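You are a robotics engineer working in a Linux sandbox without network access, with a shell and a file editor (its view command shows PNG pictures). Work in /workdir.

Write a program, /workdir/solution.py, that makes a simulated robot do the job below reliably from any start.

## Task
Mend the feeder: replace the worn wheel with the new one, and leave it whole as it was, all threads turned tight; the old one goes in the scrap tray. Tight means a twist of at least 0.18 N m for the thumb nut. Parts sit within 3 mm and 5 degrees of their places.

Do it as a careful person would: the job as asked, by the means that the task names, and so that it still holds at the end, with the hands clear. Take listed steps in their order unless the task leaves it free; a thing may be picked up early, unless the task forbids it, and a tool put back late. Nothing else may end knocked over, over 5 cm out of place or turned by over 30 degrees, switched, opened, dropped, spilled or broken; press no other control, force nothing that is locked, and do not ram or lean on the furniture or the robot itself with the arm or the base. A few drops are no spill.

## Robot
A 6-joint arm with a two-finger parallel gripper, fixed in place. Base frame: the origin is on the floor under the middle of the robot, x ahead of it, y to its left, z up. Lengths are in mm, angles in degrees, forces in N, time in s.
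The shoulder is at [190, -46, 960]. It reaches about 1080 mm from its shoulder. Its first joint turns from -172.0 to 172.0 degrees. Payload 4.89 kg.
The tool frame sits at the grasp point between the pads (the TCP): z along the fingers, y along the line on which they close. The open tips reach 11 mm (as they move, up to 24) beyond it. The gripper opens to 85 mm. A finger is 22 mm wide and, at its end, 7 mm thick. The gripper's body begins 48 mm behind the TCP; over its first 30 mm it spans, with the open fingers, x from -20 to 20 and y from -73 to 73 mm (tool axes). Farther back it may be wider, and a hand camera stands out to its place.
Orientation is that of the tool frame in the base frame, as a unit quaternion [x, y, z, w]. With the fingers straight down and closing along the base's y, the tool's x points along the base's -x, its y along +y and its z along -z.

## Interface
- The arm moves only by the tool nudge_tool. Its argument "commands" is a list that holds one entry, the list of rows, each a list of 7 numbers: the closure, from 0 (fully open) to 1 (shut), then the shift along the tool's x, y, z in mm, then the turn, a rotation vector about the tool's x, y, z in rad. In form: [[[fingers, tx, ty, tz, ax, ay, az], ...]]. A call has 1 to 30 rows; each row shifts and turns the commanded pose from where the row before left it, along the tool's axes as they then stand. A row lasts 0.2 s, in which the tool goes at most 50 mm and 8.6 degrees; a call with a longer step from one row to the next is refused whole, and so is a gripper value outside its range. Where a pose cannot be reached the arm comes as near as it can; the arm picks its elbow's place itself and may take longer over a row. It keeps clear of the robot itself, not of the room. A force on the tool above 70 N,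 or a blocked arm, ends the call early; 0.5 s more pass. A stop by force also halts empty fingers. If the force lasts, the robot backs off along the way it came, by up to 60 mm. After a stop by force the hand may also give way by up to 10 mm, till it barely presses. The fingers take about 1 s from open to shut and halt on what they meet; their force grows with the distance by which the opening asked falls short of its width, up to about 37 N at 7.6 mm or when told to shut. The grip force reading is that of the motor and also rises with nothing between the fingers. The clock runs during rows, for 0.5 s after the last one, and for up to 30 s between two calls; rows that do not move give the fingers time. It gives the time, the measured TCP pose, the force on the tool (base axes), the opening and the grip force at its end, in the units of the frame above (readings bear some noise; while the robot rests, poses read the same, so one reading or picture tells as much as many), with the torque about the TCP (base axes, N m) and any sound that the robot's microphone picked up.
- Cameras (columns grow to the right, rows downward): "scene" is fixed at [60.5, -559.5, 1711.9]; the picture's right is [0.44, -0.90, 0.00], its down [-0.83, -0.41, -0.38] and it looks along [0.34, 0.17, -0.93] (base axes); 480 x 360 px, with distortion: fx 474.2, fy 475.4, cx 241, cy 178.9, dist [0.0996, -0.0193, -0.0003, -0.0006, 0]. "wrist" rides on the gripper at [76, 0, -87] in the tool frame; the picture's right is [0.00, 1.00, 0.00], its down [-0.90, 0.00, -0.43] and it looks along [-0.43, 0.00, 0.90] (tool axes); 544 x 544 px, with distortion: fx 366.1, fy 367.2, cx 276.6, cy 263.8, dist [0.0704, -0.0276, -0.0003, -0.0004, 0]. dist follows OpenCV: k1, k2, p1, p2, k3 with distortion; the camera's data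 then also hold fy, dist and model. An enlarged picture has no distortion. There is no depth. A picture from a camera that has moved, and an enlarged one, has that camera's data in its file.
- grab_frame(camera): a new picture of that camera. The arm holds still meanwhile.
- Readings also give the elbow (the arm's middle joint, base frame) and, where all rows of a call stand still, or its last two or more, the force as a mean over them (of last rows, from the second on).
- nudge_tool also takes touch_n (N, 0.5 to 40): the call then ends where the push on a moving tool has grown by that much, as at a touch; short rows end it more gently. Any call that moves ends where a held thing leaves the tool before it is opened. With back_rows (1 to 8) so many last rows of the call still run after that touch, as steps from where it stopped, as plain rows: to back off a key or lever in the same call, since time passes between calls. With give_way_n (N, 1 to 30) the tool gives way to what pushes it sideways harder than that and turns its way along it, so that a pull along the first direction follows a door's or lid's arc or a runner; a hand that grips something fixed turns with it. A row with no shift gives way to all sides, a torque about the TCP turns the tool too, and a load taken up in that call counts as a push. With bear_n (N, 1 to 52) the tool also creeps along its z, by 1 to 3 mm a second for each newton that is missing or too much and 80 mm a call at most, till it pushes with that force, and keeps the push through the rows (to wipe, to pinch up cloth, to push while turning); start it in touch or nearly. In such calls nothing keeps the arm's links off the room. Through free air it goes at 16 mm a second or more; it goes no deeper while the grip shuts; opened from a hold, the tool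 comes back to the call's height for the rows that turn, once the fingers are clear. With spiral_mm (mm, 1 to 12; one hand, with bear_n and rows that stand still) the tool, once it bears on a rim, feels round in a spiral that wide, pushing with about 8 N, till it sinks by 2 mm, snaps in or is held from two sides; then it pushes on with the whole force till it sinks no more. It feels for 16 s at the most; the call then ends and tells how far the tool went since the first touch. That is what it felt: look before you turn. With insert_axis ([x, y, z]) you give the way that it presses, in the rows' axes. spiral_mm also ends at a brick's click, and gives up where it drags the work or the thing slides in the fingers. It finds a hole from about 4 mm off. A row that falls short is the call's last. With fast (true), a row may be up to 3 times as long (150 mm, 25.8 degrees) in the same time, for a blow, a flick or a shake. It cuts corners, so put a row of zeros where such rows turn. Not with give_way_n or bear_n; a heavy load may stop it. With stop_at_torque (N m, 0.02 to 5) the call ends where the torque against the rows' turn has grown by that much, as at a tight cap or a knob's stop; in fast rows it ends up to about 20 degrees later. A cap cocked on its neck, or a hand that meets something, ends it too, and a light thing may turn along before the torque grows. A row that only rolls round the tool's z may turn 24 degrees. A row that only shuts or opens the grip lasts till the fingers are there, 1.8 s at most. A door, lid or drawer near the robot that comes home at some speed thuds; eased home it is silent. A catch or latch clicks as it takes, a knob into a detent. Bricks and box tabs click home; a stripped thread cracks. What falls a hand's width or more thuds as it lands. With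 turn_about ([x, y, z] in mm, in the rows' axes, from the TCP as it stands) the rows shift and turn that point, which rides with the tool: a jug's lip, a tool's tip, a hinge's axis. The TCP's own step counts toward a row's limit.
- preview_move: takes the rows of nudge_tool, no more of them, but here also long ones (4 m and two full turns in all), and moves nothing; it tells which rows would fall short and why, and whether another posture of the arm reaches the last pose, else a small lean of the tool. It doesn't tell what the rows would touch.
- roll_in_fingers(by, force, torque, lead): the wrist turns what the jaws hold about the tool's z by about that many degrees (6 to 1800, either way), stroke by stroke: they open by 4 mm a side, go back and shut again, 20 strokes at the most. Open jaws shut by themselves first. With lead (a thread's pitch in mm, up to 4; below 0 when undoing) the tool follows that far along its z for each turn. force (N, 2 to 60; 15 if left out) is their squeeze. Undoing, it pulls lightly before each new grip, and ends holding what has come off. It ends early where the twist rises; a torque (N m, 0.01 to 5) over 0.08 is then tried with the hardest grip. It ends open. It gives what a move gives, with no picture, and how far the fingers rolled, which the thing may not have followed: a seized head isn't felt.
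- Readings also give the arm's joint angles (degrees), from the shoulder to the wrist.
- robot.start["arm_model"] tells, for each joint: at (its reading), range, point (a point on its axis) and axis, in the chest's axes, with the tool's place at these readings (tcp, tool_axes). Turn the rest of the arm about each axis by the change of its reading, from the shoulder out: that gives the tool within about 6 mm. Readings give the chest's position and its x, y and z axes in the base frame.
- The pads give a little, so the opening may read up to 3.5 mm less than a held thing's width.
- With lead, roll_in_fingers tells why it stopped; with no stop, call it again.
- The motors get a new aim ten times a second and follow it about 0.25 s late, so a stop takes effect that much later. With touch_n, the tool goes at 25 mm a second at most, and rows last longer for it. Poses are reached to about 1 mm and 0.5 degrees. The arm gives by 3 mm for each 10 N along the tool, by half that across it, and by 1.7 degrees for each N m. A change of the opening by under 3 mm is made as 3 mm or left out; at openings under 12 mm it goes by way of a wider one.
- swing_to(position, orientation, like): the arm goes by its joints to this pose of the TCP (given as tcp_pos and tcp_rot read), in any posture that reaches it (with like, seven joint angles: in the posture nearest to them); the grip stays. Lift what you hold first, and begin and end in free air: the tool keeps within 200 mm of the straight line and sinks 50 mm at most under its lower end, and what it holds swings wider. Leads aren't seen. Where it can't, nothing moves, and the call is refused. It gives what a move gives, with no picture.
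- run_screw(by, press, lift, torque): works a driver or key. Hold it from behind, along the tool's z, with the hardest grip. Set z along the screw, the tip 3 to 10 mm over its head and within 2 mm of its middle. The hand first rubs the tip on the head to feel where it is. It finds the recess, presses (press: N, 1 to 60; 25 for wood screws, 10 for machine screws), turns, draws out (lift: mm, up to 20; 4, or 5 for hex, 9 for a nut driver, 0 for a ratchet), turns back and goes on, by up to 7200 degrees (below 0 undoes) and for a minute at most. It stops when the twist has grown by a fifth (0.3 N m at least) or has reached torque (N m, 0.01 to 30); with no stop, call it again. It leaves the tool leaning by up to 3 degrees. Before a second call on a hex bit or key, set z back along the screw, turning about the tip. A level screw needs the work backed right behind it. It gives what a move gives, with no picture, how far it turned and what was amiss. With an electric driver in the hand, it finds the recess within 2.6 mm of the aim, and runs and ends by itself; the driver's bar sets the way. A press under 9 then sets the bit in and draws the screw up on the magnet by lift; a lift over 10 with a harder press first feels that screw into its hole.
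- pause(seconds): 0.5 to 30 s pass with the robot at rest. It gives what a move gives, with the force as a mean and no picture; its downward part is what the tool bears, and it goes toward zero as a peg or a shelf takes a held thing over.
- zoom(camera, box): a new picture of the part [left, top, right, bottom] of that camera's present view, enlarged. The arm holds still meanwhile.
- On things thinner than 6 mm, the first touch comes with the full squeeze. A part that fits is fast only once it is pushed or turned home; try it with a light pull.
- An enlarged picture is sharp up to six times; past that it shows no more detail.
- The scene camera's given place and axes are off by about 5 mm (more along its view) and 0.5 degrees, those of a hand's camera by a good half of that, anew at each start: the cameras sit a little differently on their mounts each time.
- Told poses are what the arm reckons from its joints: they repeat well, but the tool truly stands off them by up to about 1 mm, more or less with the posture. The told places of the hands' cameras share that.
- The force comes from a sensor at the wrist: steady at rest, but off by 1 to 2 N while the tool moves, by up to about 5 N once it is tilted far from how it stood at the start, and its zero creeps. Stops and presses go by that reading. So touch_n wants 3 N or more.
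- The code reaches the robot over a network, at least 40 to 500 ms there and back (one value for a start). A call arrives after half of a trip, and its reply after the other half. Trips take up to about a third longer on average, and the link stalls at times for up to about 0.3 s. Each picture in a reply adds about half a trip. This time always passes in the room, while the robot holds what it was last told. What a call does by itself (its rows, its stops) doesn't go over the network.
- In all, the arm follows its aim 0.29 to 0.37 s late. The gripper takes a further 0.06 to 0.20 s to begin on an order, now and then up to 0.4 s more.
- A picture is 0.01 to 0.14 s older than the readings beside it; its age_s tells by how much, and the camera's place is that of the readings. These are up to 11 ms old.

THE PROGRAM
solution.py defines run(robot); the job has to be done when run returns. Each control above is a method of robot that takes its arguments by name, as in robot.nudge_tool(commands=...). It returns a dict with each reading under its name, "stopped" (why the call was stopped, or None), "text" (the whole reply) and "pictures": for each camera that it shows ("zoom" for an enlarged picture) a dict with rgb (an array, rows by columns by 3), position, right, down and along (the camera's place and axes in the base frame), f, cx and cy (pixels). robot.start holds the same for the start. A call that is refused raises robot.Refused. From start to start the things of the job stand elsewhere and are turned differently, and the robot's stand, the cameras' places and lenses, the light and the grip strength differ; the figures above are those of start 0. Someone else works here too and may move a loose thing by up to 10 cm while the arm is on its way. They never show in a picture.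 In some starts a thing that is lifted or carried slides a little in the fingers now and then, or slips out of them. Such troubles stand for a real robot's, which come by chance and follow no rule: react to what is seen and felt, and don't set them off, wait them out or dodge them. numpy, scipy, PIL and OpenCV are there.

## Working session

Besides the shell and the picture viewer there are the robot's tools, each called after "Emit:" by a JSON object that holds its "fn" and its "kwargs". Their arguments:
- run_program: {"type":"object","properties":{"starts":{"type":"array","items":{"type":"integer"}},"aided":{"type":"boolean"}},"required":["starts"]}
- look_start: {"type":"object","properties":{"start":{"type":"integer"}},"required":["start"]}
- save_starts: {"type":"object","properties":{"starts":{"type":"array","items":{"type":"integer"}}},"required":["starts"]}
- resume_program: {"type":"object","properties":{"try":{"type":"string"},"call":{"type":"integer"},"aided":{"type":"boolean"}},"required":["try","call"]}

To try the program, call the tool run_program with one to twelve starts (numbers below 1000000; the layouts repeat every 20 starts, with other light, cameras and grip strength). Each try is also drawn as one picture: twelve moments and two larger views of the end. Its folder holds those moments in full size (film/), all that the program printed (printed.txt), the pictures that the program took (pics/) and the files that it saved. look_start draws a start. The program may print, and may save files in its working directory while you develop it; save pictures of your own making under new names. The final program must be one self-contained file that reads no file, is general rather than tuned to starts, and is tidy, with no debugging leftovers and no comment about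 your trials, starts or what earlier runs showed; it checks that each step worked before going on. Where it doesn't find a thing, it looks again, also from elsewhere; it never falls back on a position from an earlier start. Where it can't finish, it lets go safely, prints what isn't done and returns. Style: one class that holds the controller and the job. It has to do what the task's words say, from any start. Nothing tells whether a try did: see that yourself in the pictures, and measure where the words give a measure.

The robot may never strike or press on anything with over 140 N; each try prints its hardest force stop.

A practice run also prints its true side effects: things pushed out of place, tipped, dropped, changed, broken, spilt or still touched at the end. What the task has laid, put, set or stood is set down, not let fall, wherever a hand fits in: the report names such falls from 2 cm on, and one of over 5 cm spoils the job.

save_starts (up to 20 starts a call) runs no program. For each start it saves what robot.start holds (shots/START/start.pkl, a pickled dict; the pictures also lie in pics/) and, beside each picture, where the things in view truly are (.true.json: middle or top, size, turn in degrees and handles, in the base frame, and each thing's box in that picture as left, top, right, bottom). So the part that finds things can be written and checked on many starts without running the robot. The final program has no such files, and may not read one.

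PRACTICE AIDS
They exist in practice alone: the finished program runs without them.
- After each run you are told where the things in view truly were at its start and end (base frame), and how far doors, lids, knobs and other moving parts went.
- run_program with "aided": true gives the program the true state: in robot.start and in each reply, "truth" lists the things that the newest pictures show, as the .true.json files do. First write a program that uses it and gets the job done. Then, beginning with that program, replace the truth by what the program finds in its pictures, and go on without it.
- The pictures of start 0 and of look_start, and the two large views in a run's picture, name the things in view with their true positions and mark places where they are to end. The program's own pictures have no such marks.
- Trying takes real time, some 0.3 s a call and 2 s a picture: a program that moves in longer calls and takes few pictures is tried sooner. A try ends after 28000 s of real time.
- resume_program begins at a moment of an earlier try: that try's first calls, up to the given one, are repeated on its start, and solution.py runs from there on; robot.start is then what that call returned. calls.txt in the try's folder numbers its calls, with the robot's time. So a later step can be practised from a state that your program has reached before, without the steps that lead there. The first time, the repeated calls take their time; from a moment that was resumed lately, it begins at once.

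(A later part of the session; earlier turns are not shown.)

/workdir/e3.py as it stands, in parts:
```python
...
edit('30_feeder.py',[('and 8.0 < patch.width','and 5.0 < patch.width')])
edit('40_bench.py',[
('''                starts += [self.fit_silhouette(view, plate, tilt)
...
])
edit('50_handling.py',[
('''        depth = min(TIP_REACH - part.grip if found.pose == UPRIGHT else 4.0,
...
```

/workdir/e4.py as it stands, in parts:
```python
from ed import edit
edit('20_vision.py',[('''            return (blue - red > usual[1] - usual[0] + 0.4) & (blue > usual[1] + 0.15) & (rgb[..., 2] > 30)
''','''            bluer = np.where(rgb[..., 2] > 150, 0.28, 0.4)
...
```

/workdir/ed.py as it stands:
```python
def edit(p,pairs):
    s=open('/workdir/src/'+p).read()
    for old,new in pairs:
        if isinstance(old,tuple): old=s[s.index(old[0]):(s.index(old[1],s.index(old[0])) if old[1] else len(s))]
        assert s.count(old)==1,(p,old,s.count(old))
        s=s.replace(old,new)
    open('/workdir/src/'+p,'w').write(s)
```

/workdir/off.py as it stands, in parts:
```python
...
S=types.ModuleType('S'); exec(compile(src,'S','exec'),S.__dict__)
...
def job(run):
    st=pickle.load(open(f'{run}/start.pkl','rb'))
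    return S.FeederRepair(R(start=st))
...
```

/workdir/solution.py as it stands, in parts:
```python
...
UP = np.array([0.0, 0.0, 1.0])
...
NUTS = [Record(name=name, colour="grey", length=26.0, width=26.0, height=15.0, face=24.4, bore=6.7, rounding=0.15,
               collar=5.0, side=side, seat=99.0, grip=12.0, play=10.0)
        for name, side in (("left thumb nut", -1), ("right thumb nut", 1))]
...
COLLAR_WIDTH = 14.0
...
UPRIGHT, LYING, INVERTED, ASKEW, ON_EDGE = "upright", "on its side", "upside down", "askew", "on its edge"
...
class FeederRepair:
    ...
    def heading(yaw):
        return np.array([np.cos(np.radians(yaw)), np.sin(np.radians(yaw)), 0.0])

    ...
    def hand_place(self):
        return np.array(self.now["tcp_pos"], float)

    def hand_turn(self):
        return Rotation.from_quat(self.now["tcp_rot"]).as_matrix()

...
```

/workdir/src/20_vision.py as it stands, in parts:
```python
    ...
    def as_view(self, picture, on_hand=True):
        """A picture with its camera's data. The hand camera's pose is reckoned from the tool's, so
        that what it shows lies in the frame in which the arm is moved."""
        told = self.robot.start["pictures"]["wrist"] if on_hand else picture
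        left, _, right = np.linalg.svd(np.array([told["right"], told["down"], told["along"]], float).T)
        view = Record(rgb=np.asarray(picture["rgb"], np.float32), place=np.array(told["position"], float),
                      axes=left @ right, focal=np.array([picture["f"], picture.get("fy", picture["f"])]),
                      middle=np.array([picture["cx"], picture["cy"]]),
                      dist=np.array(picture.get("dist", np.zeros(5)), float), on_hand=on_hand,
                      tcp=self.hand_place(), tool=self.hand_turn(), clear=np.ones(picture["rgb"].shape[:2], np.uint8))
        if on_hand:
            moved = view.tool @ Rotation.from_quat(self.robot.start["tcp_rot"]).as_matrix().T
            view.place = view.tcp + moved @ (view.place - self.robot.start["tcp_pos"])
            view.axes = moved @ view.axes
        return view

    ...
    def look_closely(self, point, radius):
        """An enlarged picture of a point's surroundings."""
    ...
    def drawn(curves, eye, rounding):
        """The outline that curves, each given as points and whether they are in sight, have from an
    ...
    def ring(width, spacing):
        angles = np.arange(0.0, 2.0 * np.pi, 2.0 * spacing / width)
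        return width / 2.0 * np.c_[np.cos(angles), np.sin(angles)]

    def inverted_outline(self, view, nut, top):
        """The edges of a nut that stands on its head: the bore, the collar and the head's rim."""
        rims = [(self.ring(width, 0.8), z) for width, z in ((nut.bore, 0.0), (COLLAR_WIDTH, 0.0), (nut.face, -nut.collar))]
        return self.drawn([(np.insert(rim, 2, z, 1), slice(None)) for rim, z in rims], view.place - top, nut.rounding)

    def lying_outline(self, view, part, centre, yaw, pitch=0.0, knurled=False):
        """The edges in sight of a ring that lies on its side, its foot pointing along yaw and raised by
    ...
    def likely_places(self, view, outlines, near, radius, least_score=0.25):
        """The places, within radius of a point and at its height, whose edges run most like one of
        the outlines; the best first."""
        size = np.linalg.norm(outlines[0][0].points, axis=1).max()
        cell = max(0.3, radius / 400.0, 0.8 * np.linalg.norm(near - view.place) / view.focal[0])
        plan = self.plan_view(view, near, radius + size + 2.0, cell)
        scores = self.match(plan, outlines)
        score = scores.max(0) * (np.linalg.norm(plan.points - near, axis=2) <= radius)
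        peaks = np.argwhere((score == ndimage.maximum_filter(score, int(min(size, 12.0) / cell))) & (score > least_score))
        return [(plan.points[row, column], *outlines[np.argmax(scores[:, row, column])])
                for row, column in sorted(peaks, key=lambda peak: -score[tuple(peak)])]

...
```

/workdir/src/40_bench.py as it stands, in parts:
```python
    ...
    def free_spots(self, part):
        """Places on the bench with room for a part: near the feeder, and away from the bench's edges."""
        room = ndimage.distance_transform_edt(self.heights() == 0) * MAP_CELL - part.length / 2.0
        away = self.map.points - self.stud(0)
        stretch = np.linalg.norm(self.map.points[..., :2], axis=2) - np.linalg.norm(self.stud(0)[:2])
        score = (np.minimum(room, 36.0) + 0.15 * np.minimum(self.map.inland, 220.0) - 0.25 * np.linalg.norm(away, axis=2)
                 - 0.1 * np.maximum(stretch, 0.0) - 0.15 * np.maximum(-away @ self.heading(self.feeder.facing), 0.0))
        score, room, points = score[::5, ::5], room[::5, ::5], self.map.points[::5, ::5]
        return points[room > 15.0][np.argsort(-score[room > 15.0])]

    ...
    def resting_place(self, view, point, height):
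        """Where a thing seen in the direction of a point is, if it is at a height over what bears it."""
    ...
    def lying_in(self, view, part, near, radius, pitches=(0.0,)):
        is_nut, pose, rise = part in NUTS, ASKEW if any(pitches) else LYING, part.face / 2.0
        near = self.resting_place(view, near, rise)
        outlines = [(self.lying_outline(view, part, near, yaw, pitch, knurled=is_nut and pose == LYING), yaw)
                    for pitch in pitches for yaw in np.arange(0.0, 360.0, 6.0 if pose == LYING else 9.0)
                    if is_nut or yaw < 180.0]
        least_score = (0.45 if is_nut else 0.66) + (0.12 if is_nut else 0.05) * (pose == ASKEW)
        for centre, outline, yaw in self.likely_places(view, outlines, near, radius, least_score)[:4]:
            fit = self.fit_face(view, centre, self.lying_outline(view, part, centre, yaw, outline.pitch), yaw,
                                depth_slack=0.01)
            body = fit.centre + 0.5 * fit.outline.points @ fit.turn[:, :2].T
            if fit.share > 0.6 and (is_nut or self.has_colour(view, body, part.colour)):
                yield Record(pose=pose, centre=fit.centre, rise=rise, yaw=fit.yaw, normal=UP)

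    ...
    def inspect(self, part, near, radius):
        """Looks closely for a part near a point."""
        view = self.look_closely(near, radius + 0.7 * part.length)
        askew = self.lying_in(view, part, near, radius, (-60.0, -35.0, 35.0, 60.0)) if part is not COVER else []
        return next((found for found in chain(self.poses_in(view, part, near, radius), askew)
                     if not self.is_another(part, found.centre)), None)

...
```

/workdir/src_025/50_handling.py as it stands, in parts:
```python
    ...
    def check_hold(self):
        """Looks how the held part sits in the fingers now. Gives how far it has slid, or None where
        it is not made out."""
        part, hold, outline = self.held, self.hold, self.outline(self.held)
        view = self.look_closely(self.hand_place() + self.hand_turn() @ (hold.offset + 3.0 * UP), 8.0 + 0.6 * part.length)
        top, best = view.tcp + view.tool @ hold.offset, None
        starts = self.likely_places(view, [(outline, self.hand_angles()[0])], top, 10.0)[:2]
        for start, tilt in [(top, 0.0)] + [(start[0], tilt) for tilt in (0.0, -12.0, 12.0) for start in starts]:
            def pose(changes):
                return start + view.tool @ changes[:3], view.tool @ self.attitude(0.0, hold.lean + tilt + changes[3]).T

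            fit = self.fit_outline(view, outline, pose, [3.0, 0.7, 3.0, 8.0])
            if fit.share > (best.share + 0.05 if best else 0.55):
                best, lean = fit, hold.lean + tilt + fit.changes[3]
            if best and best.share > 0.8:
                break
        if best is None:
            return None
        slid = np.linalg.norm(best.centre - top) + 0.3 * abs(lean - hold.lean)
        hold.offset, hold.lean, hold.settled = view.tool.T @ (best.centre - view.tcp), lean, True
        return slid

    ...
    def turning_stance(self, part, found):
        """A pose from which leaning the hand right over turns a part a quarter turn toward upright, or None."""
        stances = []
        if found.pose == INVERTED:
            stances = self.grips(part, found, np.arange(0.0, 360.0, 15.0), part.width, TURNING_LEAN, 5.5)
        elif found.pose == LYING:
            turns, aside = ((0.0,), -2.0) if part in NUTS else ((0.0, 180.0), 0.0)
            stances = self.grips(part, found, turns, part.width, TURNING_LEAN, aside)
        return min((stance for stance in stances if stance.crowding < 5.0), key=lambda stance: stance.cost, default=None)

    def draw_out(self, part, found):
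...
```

View /workdir/m.png

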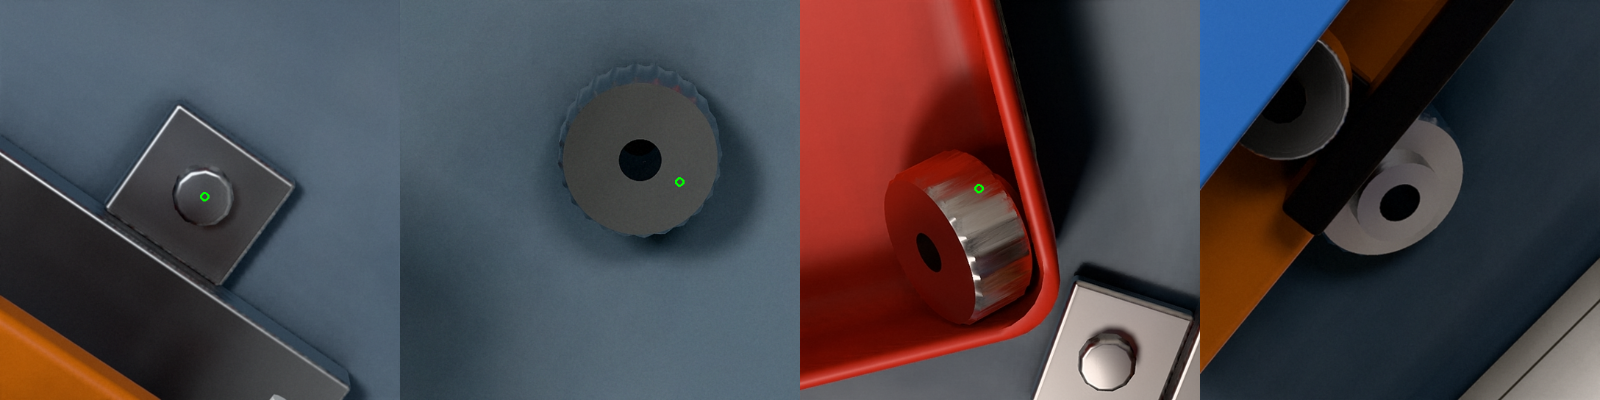

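```bash
cd /workdir && python3 - <<'E'
from ed import edit
edit('40_bench.py',[(("        is_nut, pose, rise = part in NUTS","        for centre, outline, yaw in self.likely_places(view, outlines, near, radius, least_score)"),
"""        is_nut, pose, rise = part in NUTS, ASKEW if any(pitches) else LYING, part.face / 2.0
        near, knurled = self.resting_place(view, near, rise), is_nut and pose == LYING
        outlines = [(self.lying_outline(view, part, near, yaw, pitch, knurled), yaw)
                    for pitch in pitches for yaw in np.arange(0.0, 360.0, 6.0 if pose == LYING else 9.0)
                    if is_nut or yaw < 180.0]
        least_score = 0.45 if knurled else 0.66 if is_nut or pose == LYING else 0.71
"""),
("(-60.0, -35.0, 35.0, 60.0)","(-65.0, -35.0, 35.0, 65.0)"),
("""        score = (np.minimum(room, 36.0) + 0.15 * np.minimum(self.map.inland, 220.0) - 0.25 * np.linalg.norm(away, axis=2)
                 - 0.1 * np.maximum(stretch, 0.0) - 0.15 * np.maximum(-away @ self.heading(self.feeder.facing), 0.0))
""","""        score = np.minimum(room, 36.0) + 0.15 * np.minimum(self.map.inland, 220.0) - 0.25 * np.linalg.norm(away, axis=2)
        score -= 0.1 * np.maximum(stretch, 0.0) + 0.15 * np.maximum(-away @ self.heading(self.feeder.facing), 0.0)
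""")])
edit('20_vision.py',[("""        rims = [(self.ring(width, 0.8), z) for width, z in ((nut.bore, 0.0), (COLLAR_WIDTH, 0.0), (nut.face, -nut.collar))]
        return self.drawn([(np.insert(rim, 2, z, 1), slice(None)) for rim, z in rims], view.place - top, nut.rounding)
""","""        rims = [np.insert(self.ring(width, 0.8), 2, z, 1)
                for width, z in ((nut.bore, 0.0), (COLLAR_WIDTH, 0.0), (nut.face, -nut.collar))]
        return self.drawn([(rim, slice(None)) for rim in rims], view.place - top, nut.rounding)
"""),
("""        peaks = np.argwhere((score == ndimage.maximum_filter(score, int(min(size, 12.0) / cell))) & (score > least_score))
""","""        best_around = ndimage.maximum_filter(score, int(min(size, 12.0) / cell))
        peaks = np.argwhere((score == best_around) & (score > least_score))
""")])
edit('50_handling.py',[("""        view = self.look_closely(self.hand_place() + self.hand_turn() @ (hold.offset + 3.0 * UP), 8.0 + 0.6 * part.length)
""","""        middle = self.hand_place() + self.hand_turn() @ (hold.offset + 3.0 * UP)
        view = self.look_closely(middle, 8.0 + 0.6 * part.length)
"""),
("""        return min((stance for stance in stances if stance.crowding < 5.0), key=lambda stance: stance.cost, default=None)
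""","""        roomy = [stance for stance in stances if stance.crowding < 5.0]
        return min(roomy, key=lambda stance: stance.cost, default=None)
""")])
E
cat > t41.py <<'E'
from off import *
import re
def near_of(r,n):
    L=open(f'runs/{r}/log.txt').read().split('\n'); i=[i for i,l in enumerate(L) if l.startswith(f'{n} ')][0]
    return np.array([float(x) for x in re.search(r"\[([^\]]+)\]",L[i+1]).group(1).split(',')])
for r,n in (('025_start13',343),('025_start13',361),('025_start13',383),('018_start3',260),('018_start9',164),('019_start5',354),('019_start5',367),('019_start5',389)):
    j=job('runs/'+r); v=view(j,f'runs/{r}/v{n}.pkl'); j.look_closely=lambda *a: v
    for part in S.NUTS:
        f=j.inspect(part,near_of(r,n),18.)
        if f: break
    print(r,n,f and (f.pose,f.centre),[(t['centre'],t['tilt']) for t in v.truth if 'nut' in t['name'] and 'centre' in t])
E
python3 t41.py; ./build.sh && awk 'length>120{print FILENAME": "FNR": "length}' src/*.py; tail -5 solution.py; grep -c "" solution.py
```

```text
025_start13 343 ('askew', array([ 408.29, -513.  ,  751.8 ])) [([409.0, -514.0, 752.0], 155), ([40.0, -1106.0, 12.0], 90)]
025_start13 361 ('askew', array([ 409.1 , -513.78,  751.8 ])) [([409.0, -514.0, 752.0], 155), ([40.0, -1106.0, 12.0], 90)]
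025_start13 383 ('askew', array([ 409.67, -513.57,  751.8 ])) [([409.0, -514.0, 752.0], 155), ([40.0, -1106.0, 12.0], 90)]
018_start3 260 None [([610.0, 455.0, 747.0], 0), ([545.0, 412.0, 752.0], 90)]
018_start9 164 ('upright', array([ 495.18, -600.05,  755.  ])) [([495.0, -600.0, 747.0], 0), ([632.0, -583.0, 747.0], 0)]
019_start5 354 ('askew', array([ 472.52, -527.01,  751.6 ])) [([473.0, -527.0, 757.0], 57), ([455.0, -672.0, 846.0], 0)]
019_start5 367 ('on its side', array([ 478.29, -526.7 ,  751.6 ])) [([473.0, -527.0, 757.0], 57), ([455.0, -672.0, 846.0], 0)]
019_start5 389 ('on its side', array([ 472.03, -531.81,  751.6 ])) [([473.0, -527.0, 757.0], 57), ([455.0, -672.0, 846.0], 0)]
            print(f"The hand could not be cleared: {trouble}.")


def run(robot):
    FeederRepair(robot).mend()
1647
```

Emit:
{"fn": "run_program", "kwargs": {"starts": [200,201,202,203,204,205,206,207,208,209], "aided": false}}

```text
start 200: the program ran to its end; ended at 888 s after 514 calls; force stops 0; side effects: none; picture: runs/026_start200/film.png
truly, at the start (base frame, mm): new wheel middle [349.0, -444.0, 748.0], turned -169.0 degrees; spacer bush middle [455.0, -530.0, 824.0], turned -90.0 degrees; feeder cover middle [455.0, -530.0, 835.0], turned -90.0 degrees; thumb nut middle [455.0, -488.0, 846.0], turned -90.0 degrees; thumb nut middle [455.0, -572.0, 846.0], turned -90.0 degrees; worn wheel middle [455.0, -530.0, 809.0], turned -90.0 degrees; scrap tray top [431.0, -285.0, 744.0], turned -124.0 degrees
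truly, at the end (base frame, mm): new wheel middle [455.0, -530.0, 809.0], turned -172.0 degrees; feeder cover middle [456.0, -530.0, 835.0], turned -90.0 degrees; thumb nut middle [455.0, -488.0, 846.0], turned -90.0 degrees; thumb nut middle [455.0, -572.0, 846.0], turned -154.0 degrees; worn wheel middle [430.0, -285.0, 752.0], turned -98.0 degrees; scrap tray top [431.0, -285.0, 744.0], turned -124.0 degrees; feeder leaflet middle [641.0, -425.0, 873.0], turned -93.0 degrees; scrap tray middle [431.0, -285.0, 752.0], turned -124.0 degrees
The left thumb nut is drawn up with 0.37 N m.
The right thumb nut is drawn up with 0.32 N m.
The feeder is mended.

start 201: the program ran to its end; ended at 1001 s after 543 calls; force stops 0; side effects: none; picture: runs/026_start201/film.png
truly, at the start (base frame, mm): new wheel middle [633.0, 299.0, 748.0], turned -77.0 degrees; feeder cover middle [580.0, 355.0, 835.0], turned 0.0 degrees; thumb nut middle [538.0, 355.0, 846.0], turned 0.0 degrees; thumb nut middle [622.0, 355.0, 846.0], turned 0.0 degrees; worn wheel middle [580.0, 355.0, 809.0], turned 0.0 degrees; scrap tray top [498.0, 220.0, 744.0], turned -11.0 degrees; feeder leaflet middle [501.0, 656.0, 873.0], turned -10.0 degrees; blue plug middle [55.0, 295.0, 746.0], turned -90.0 degrees; yellow plug middle [123.0, 233.0, 747.0], turned -90.0 degrees
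truly, at the end (base frame, mm): new wheel middle [580.0, 355.0, 809.0], turned -39.0 degrees; feeder cover middle [580.0, 355.0, 835.0], turned 0.0 degrees; thumb nut middle [538.0, 355.0, 846.0], turned -10.0 degrees; thumb nut middle [622.0, 355.0, 846.0], turned -54.0 degrees; worn wheel middle [498.0, 221.0, 752.0], turned 12.0 degrees; scrap tray top [498.0, 220.0, 744.0], turned -11.0 degrees; scrap tray middle [498.0, 220.0, 752.0], turned -11.0 degrees; feeder leaflet middle [501.0, 656.0, 873.0], turned -10.0 degrees
Trying again: the fingers did not close on the new wheel.
The left thumb nut is drawn up with 0.47 N m.
The right thumb nut is drawn up with 0.27 N m.
The feeder is mended.

start 202: the program ran to its end; ended at 1095 s after 535 calls; force stops 0; side effects: none; picture: runs/026_start202/film.png
truly, at the start (base frame, mm): new wheel middle [529.0, -624.0, 748.0], turned 140.0 degrees; feeder cover middle [405.0, -580.0, 835.0], turned -90.0 degrees; thumb nut middle [405.0, -538.0, 846.0], turned -90.0 degrees; thumb nut middle [405.0, -622.0, 846.0], turned -90.0 degrees; scrap tray top [407.0, -372.0, 744.0], turned -120.0 degrees; scrap tray middle [407.0, -372.0, 752.0], turned -120.0 degrees; feeder leaflet middle [669.0, -499.0, 873.0], turned -88.0 degrees
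truly, at the end (base frame, mm): feeder cover middle [405.0, -580.0, 835.0], turned -90.0 degrees; thumb nut middle [405.0, -538.0, 846.0], turned -94.0 degrees; thumb nut middle [405.0, -622.0, 846.0], turned 63.0 degrees; worn wheel middle [408.0, -372.0, 752.0], turned -107.0 degrees; scrap tray top [407.0, -372.0, 744.0], turned -120.0 degrees; scrap tray middle [407.0, -372.0, 752.0], turned -120.0 degrees; feeder leaflet middle [669.0, -499.0, 873.0], turned -88.0 degrees
The left thumb nut is drawn up with 0.34 N m.
The right thumb nut is drawn up with 0.31 N m.
The feeder is mended.

start 203: the program ran to its end; ended at 1023 s after 528 calls; force stops 0; side effects: none; picture: runs/026_start203/film.png
truly, at the start (base frame, mm): new wheel middle [796.0, 322.0, 748.0], turned -155.0 degrees; feeder cover middle [630.0, 355.0, 835.0], turned 0.0 degrees; thumb nut middle [588.0, 355.0, 846.0], turned 0.0 degrees; thumb nut middle [672.0, 355.0, 846.0], turned 0.0 degrees; worn wheel middle [630.0, 355.0, 809.0], turned 0.0 degrees; scrap tray top [454.0, 322.0, 744.0], turned -80.0 degrees; blue plug middle [105.0, 295.0, 746.0], turned -90.0 degrees; wiring chart middle [-100.0, 684.0, 873.0], turned 0.0 degrees
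truly, at the end (base frame, mm): new wheel middle [630.0, 355.0, 809.0], turned -152.0 degrees; feeder cover middle [630.0, 355.0, 835.0], turned 0.0 degrees; thumb nut middle [588.0, 355.0, 846.0], turned 120.0 degrees; thumb nut middle [672.0, 355.0, 846.0], turned -90.0 degrees; worn wheel middle [454.0, 322.0, 752.0], turned -20.0 degrees; scrap tray top [454.0, 322.0, 744.0], turned -80.0 degrees; scrap tray middle [454.0, 322.0, 752.0], turned -80.0 degrees; feeder leaflet middle [653.0, 668.0, 873.0], turned 13.0 degrees
The left thumb nut is drawn up with 0.32 N m.
The right thumb nut is drawn up with 0.30 N m.
The feeder is mended.

start 204: the program ran to its end; ended at 921 s after 520 calls; force stops 0; side effects: none; picture: runs/026_start204/film.png
truly, at the start (base frame, mm): new wheel middle [593.0, 436.0, 748.0], turned -38.0 degrees; feeder cover middle [630.0, 355.0, 835.0], turned 0.0 degrees; thumb nut middle [588.0, 355.0, 846.0], turned 0.0 degrees; thumb nut middle [672.0, 355.0, 846.0], turned 0.0 degrees; worn wheel middle [630.0, 355.0, 809.0], turned 0.0 degrees; scrap tray top [460.0, 310.0, 744.0], turned 134.0 degrees; scrap tray middle [460.0, 310.0, 752.0], turned 134.0 degrees; yellow plug middle [173.0, 233.0, 747.0], turned -90.0 degrees
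truly, at the end (base frame, mm): new wheel middle [630.0, 355.0, 809.0], turned -55.0 degrees; feeder cover middle [630.0, 355.0, 835.0], turned 0.0 degrees; thumb nut middle [588.0, 355.0, 846.0], turned -61.0 degrees; thumb nut middle [672.0, 355.0, 846.0], turned -92.0 degrees; worn wheel middle [459.0, 309.0, 752.0], turned 22.0 degrees; scrap tray top [460.0, 310.0, 744.0], turned 134.0 degrees; scrap tray middle [460.0, 310.0, 752.0], turned 134.0 degrees; feeder leaflet middle [665.0, 641.0, 873.0], turned 18.0 degrees
The left thumb nut is drawn up with 0.25 N m.
The right thumb nut is drawn up with 0.28 N m.
The feeder is mended.

start 205: the program ran to its end; ended at 949 s after 522 calls; force stops 0; side effects: none; picture: runs/026_start205/film.png
truly, at the start (base frame, mm): new wheel middle [427.0, -743.0, 748.0], turned -112.0 degrees; feeder cover middle [455.0, -630.0, 835.0], turned -90.0 degrees; thumb nut middle [455.0, -588.0, 846.0], turned -90.0 degrees; thumb nut middle [455.0, -672.0, 846.0], turned -90.0 degrees; worn wheel middle [455.0, -630.0, 809.0], turned -90.0 degrees; scrap tray top [485.0, -473.0, 744.0], turned 33.0 degrees; yellow plug middle [333.0, -173.0, 747.0], turned -180.0 degrees; blue plug middle [395.0, -104.0, 746.0], turned -180.0 degrees; scrap tray middle [485.0, -473.0, 752.0], turned 33.0 degrees
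truly, at the end (base frame, mm): new wheel middle [456.0, -630.0, 809.0], turned -144.0 degrees; feeder cover middle [456.0, -630.0, 835.0], turned -90.0 degrees; thumb nut middle [455.0, -588.0, 846.0], turned -84.0 degrees; thumb nut middle [455.0, -672.0, 846.0], turned 180.0 degrees; worn wheel middle [485.0, -473.0, 752.0], turned -97.0 degrees; scrap tray top [485.0, -473.0, 744.0], turned 33.0 degrees; scrap tray middle [485.0, -473.0, 752.0], turned 33.0 degrees; feeder leaflet middle [715.0, -554.0, 873.0], turned -92.0 degrees
The left thumb nut is drawn up with 0.27 N m.
The right thumb nut is drawn up with 0.28 N m.
The feeder is mended.

start 206: the program ran to its end; ended at 870 s after 510 calls; force stops 0; side effects: none; picture: runs/026_start206/film.png
truly, at the start (base frame, mm): new wheel middle [567.0, 270.0, 748.0], turned -124.0 degrees; feeder cover middle [630.0, 355.0, 835.0], turned 0.0 degrees; thumb nut middle [588.0, 355.0, 846.0], turned 0.0 degrees; thumb nut middle [672.0, 355.0, 846.0], turned 0.0 degrees; worn wheel middle [630.0, 355.0, 809.0], turned 0.0 degrees; scrap tray top [391.0, 399.0, 744.0], turned 13.0 degrees; scrap tray middle [391.0, 399.0, 752.0], turned 13.0 degrees
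truly, at the end (base frame, mm): new wheel middle [630.0, 355.0, 809.0], turned -125.0 degrees; feeder cover middle [631.0, 355.0, 835.0], turned 0.0 degrees; thumb nut middle [588.0, 355.0, 846.0], turned -71.0 degrees; thumb nut middle [672.0, 355.0, 846.0], turned -87.0 degrees; worn wheel middle [393.0, 399.0, 752.0], turned -10.0 degrees; scrap tray top [392.0, 399.0, 744.0], turned 13.0 degrees; scrap tray middle [392.0, 399.0, 752.0], turned 13.0 degrees; feeder leaflet middle [671.0, 658.0, 873.0], turned 14.0 degrees
The left thumb nut is drawn up with 0.34 N m.
The right thumb nut is drawn up with 0.43 N m.
The feeder is mended.

start 207: the program ran to its end; ended at 1076 s after 554 calls; force stops 0; side effects: none; picture: runs/026_start207/film.png
truly, at the start (base frame, mm): new wheel middle [542.0, -765.0, 748.0], turned -54.0 degrees; feeder cover middle [455.0, -730.0, 835.0], turned -90.0 degrees; thumb nut middle [455.0, -688.0, 846.0], turned -90.0 degrees; thumb nut middle [455.0, -772.0, 846.0], turned -90.0 degrees; scrap tray top [412.0, -539.0, 744.0], turned -108.0 degrees
truly, at the end (base frame, mm): feeder cover middle [455.0, -730.0, 835.0], turned -90.0 degrees; thumb nut middle [455.0, -688.0, 846.0], turned -153.0 degrees; thumb nut middle [455.0, -772.0, 846.0], turned -179.0 degrees; worn wheel middle [412.0, -539.0, 752.0], turned -72.0 degrees; scrap tray middle [412.0, -539.0, 752.0], turned -108.0 degrees; feeder leaflet middle [744.0, -776.0, 873.0], turned -79.0 degrees
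Trying again: the new wheel needed a better grip.
The left thumb nut is drawn up with 0.29 N m.
The right thumb nut is drawn up with 0.31 N m.
The feeder is mended.

start 208: the program ran to its end; ended at 959 s after 552 calls; force stops 0; side effects: none; picture: runs/026_start208/film.png
truly, at the start (base frame, mm): new wheel middle [504.0, -861.0, 748.0], turned 145.0 degrees; spacer bush middle [405.0, -680.0, 824.0], turned -90.0 degrees; feeder cover middle [405.0, -680.0, 835.0], turned -90.0 degrees; thumb nut middle [405.0, -638.0, 846.0], turned -90.0 degrees; thumb nut middle [405.0, -722.0, 846.0], turned -90.0 degrees; worn wheel middle [405.0, -680.0, 809.0], turned -90.0 degrees; scrap tray top [484.0, -584.0, 744.0], turned 104.0 degrees
truly, at the end (base frame, mm): feeder cover middle [405.0, -681.0, 835.0], turned -90.0 degrees; thumb nut middle [405.0, -638.0, 846.0], turned 173.0 degrees; thumb nut middle [405.0, -722.0, 846.0], turned -95.0 degrees; worn wheel middle [485.0, -584.0, 752.0], turned -69.0 degrees; scrap tray top [484.0, -584.0, 744.0], turned 104.0 degrees; scrap tray middle [484.0, -584.0, 752.0], turned 104.0 degrees
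Trying again: the new wheel needed a better grip.
The left thumb nut is drawn up with 0.29 N m.
The right thumb nut is drawn up with 0.28 N m.
The feeder is mended.

start 209: the program ran to its end; ended at 908 s after 519 calls; force stops 0; side effects: none; picture: runs/026_start209/film.png
truly, at the start (base frame, mm): new wheel middle [366.0, -525.0, 748.0], turned -84.0 degrees; feeder cover middle [405.0, -680.0, 835.0], turned -90.0 degrees; thumb nut middle [405.0, -638.0, 846.0], turned -90.0 degrees; thumb nut middle [405.0, -722.0, 846.0], turned -90.0 degrees; scrap tray top [459.0, -459.0, 744.0], turned -68.0 degrees; scrap tray middle [459.0, -459.0, 752.0], turned -68.0 degrees
truly, at the end (base frame, mm): feeder cover middle [406.0, -681.0, 835.0], turned -90.0 degrees; thumb nut middle [405.0, -638.0, 846.0], turned -93.0 degrees; thumb nut middle [405.0, -722.0, 846.0], turned 4.0 degrees; worn wheel middle [459.0, -459.0, 752.0], turned -109.0 degrees; scrap tray top [459.0, -459.0, 744.0], turned -68.0 degrees; scrap tray middle [459.0, -459.0, 752.0], turned -68.0 degrees
The left thumb nut is drawn up with 0.28 N m.
The right thumb nut is drawn up with 0.34 N m.
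The feeder is mended.
```

View /workdir/runs/026_start207/film.png

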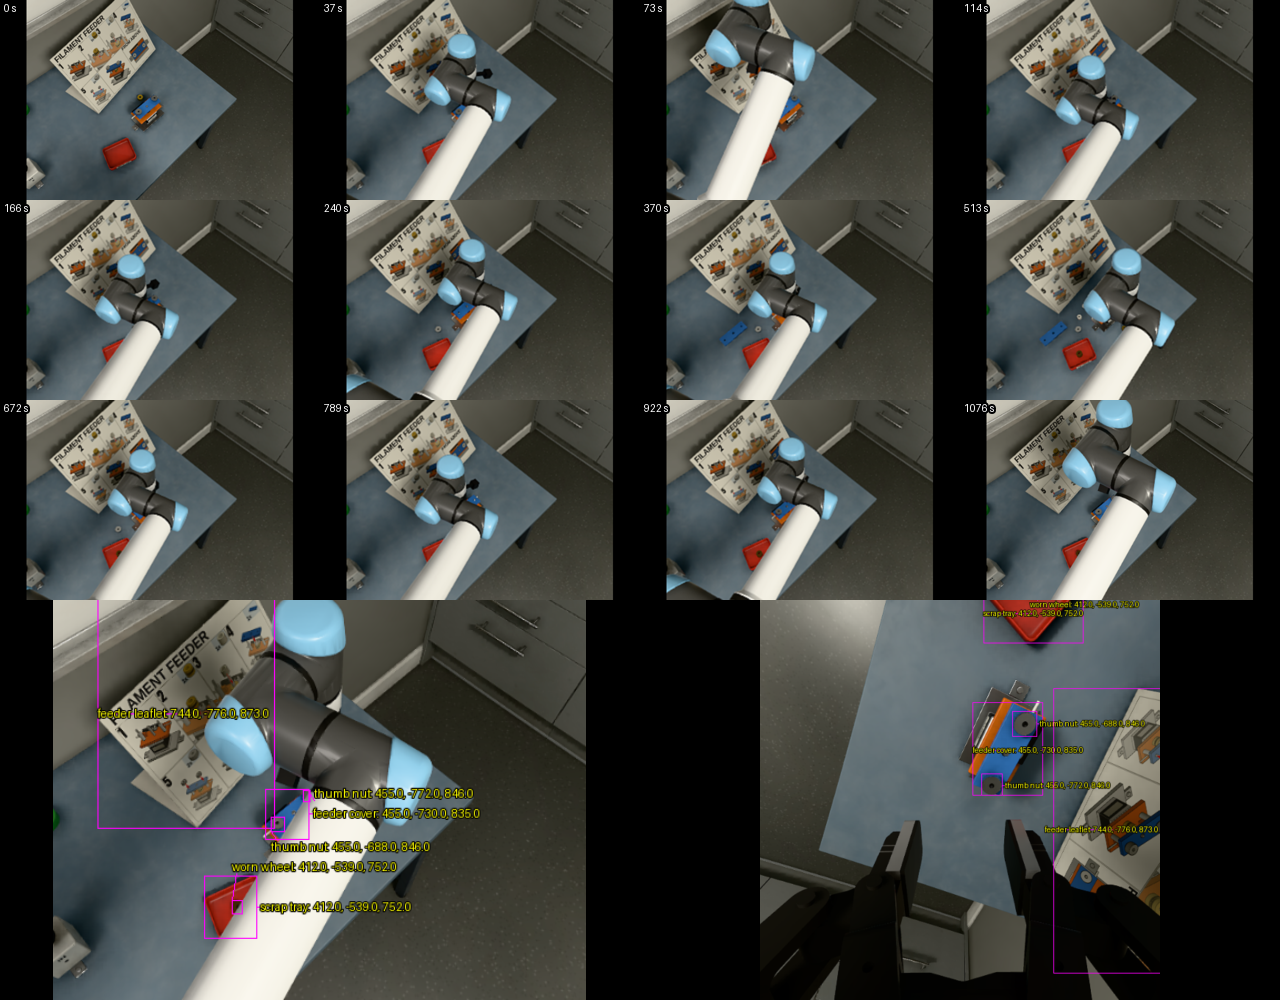

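```bash
cd /workdir && cp solution.py solution_026.py && ls runs/026_start207 runs/026_start207/film; ls runs/026_start207/pics | wc -l; ls runs/026_start207/pics | tail -8; tail -5 runs/026_start207/calls.txt | cut -c1-250; cat mont.py
```

```text
runs/026_start207:
calls.txt
film
film.png
pics
printed.txt
solution.py

runs/026_start207/film:
00_0s.png
01_37s.png
02_73s.png
03_114s.png
04_166s.png
05_240s.png
06_370s.png
07_513s.png
08_672s.png
09_789s.png
10_922s.png
11_1076s.png
168
525_zoom.json
525_zoom.png
529_zoom.json
529_zoom.png
605_zoom.json
605_zoom.png
610_wrist.json
610_wrist.png
550 1069.6 s nudge_tool
551 1070.8 s nudge_tool
552 1073.9 s nudge_tool
553 1075.1 s nudge_tool
554 1075.4 s grab_frame
import cv2, numpy as np, sys
# usage: mont.py out size cols files...
out,size,cols=sys.argv[1],int(sys.argv[2]),int(sys.argv[3])
ims=[]
for f in sys.argv[4:]:
    im=cv2.imread(f)
    if im is None: print('missing',f); continue
    k=size/max(im.shape[:2]); im=cv2.resize(im,None,fx=k,fy=k,interpolation=cv2.INTER_AREA if k<1 else cv2.INTER_CUBIC)
    c=np.zeros((size,size,3),np.uint8); c[:im.shape[0],:im.shape[1]]=im[:size,:size]
    cv2.putText(c,'/'.join(f.split('/')[-3:])[-38:],(3,13),0,0.42,(0,255,255),1)
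    ims.append(c)
while len(ims)%cols: ims.append(np.zeros_like(ims[0]))
cv2.imwrite(out,np.vstack([np.hstack(ims[i:i+cols]) for i in range(0,len(ims),cols)]))
```

```bash
cd /workdir && cat runs/026_start207/pics/605_zoom.json | head -c 600; echo; cat > chk.py <<'E'
# chk.py RUN : for each try, the last close-ups of the shaft (wheel, bush) and the last overview
import sys,glob,json,cv2,numpy as np
ims=[]
for r in sorted(glob.glob(f'runs/{sys.argv[1]}_start*')):
    zs=[]
    for f in sorted(glob.glob(r+'/pics/*_zoom.json'),key=lambda f:int(f.split('/')[-1].split('_')[0])):
        d=json.load(open(f)); p=np.array(d['position']); n=cv2.imread(f[:-4]+'png').shape[0]
        ray=np.array(d['along'])+np.array(d['right'])*(n/2-d['cx'])/d['f']+np.array(d['down'])*(n/2-d['cy'])/d['f']
        zs.append((f[:-4]+'png',p,ray,n/2/d['f']))
    at=lambda z,h:z[1]+z[2]*(h-z[1][2])/z[2][2]
    size=lambda z,h:z[3]*np.linalg.norm(at(z,h)-z[1])
    cover=[z for z in zs if abs(size(z,839)-84.4)<6 and z[1][2]>960][-1]; c=at(cover,839)[:2]
    row=[]
    for h,s in ((817,22.8),(830,18.6)):
        z=[z for z in zs if np.linalg.norm(at(z,h)[:2]-c)<5 and abs(size(z,h)-s)<1.6]
        row.append(cv2.resize(cv2.imread(z[-1][0]),(190,190),interpolation=cv2.INTER_AREA) if z else np.zeros((190,190,3),np.uint8))
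    w=sorted(glob.glob(r+'/pics/*_wrist.png'),key=lambda f:int(f.split('/')[-1].split('_')[0]))[-1]
    row.append(cv2.resize(cv2.imread(w)[:340,100:440],(190,190),interpolation=cv2.INTER_AREA))
    im=np.hstack(row); cv2.putText(im,r[14:],(3,15),0,.55,(0,255,255),2); ims.append(im)
while len(ims)%3: ims.append(0*ims[0])
cv2.imwrite('m.png',np.vstack([np.hstack(ims[i:i+3]) for i in range(0,len(ims),3)]))
E
python3 chk.py 026
```

```text
{"position": [379.2, -772.5, 1012.1], "right": [-0.003, 1.0, -0.0006], "down": [0.9022, 0.003, 0.4313], "along": [0.4313, 0.0007, -0.9022], "f": 1975.7, "cx": 283.2, "cy": 273.4, "age_s": 0.024}
```

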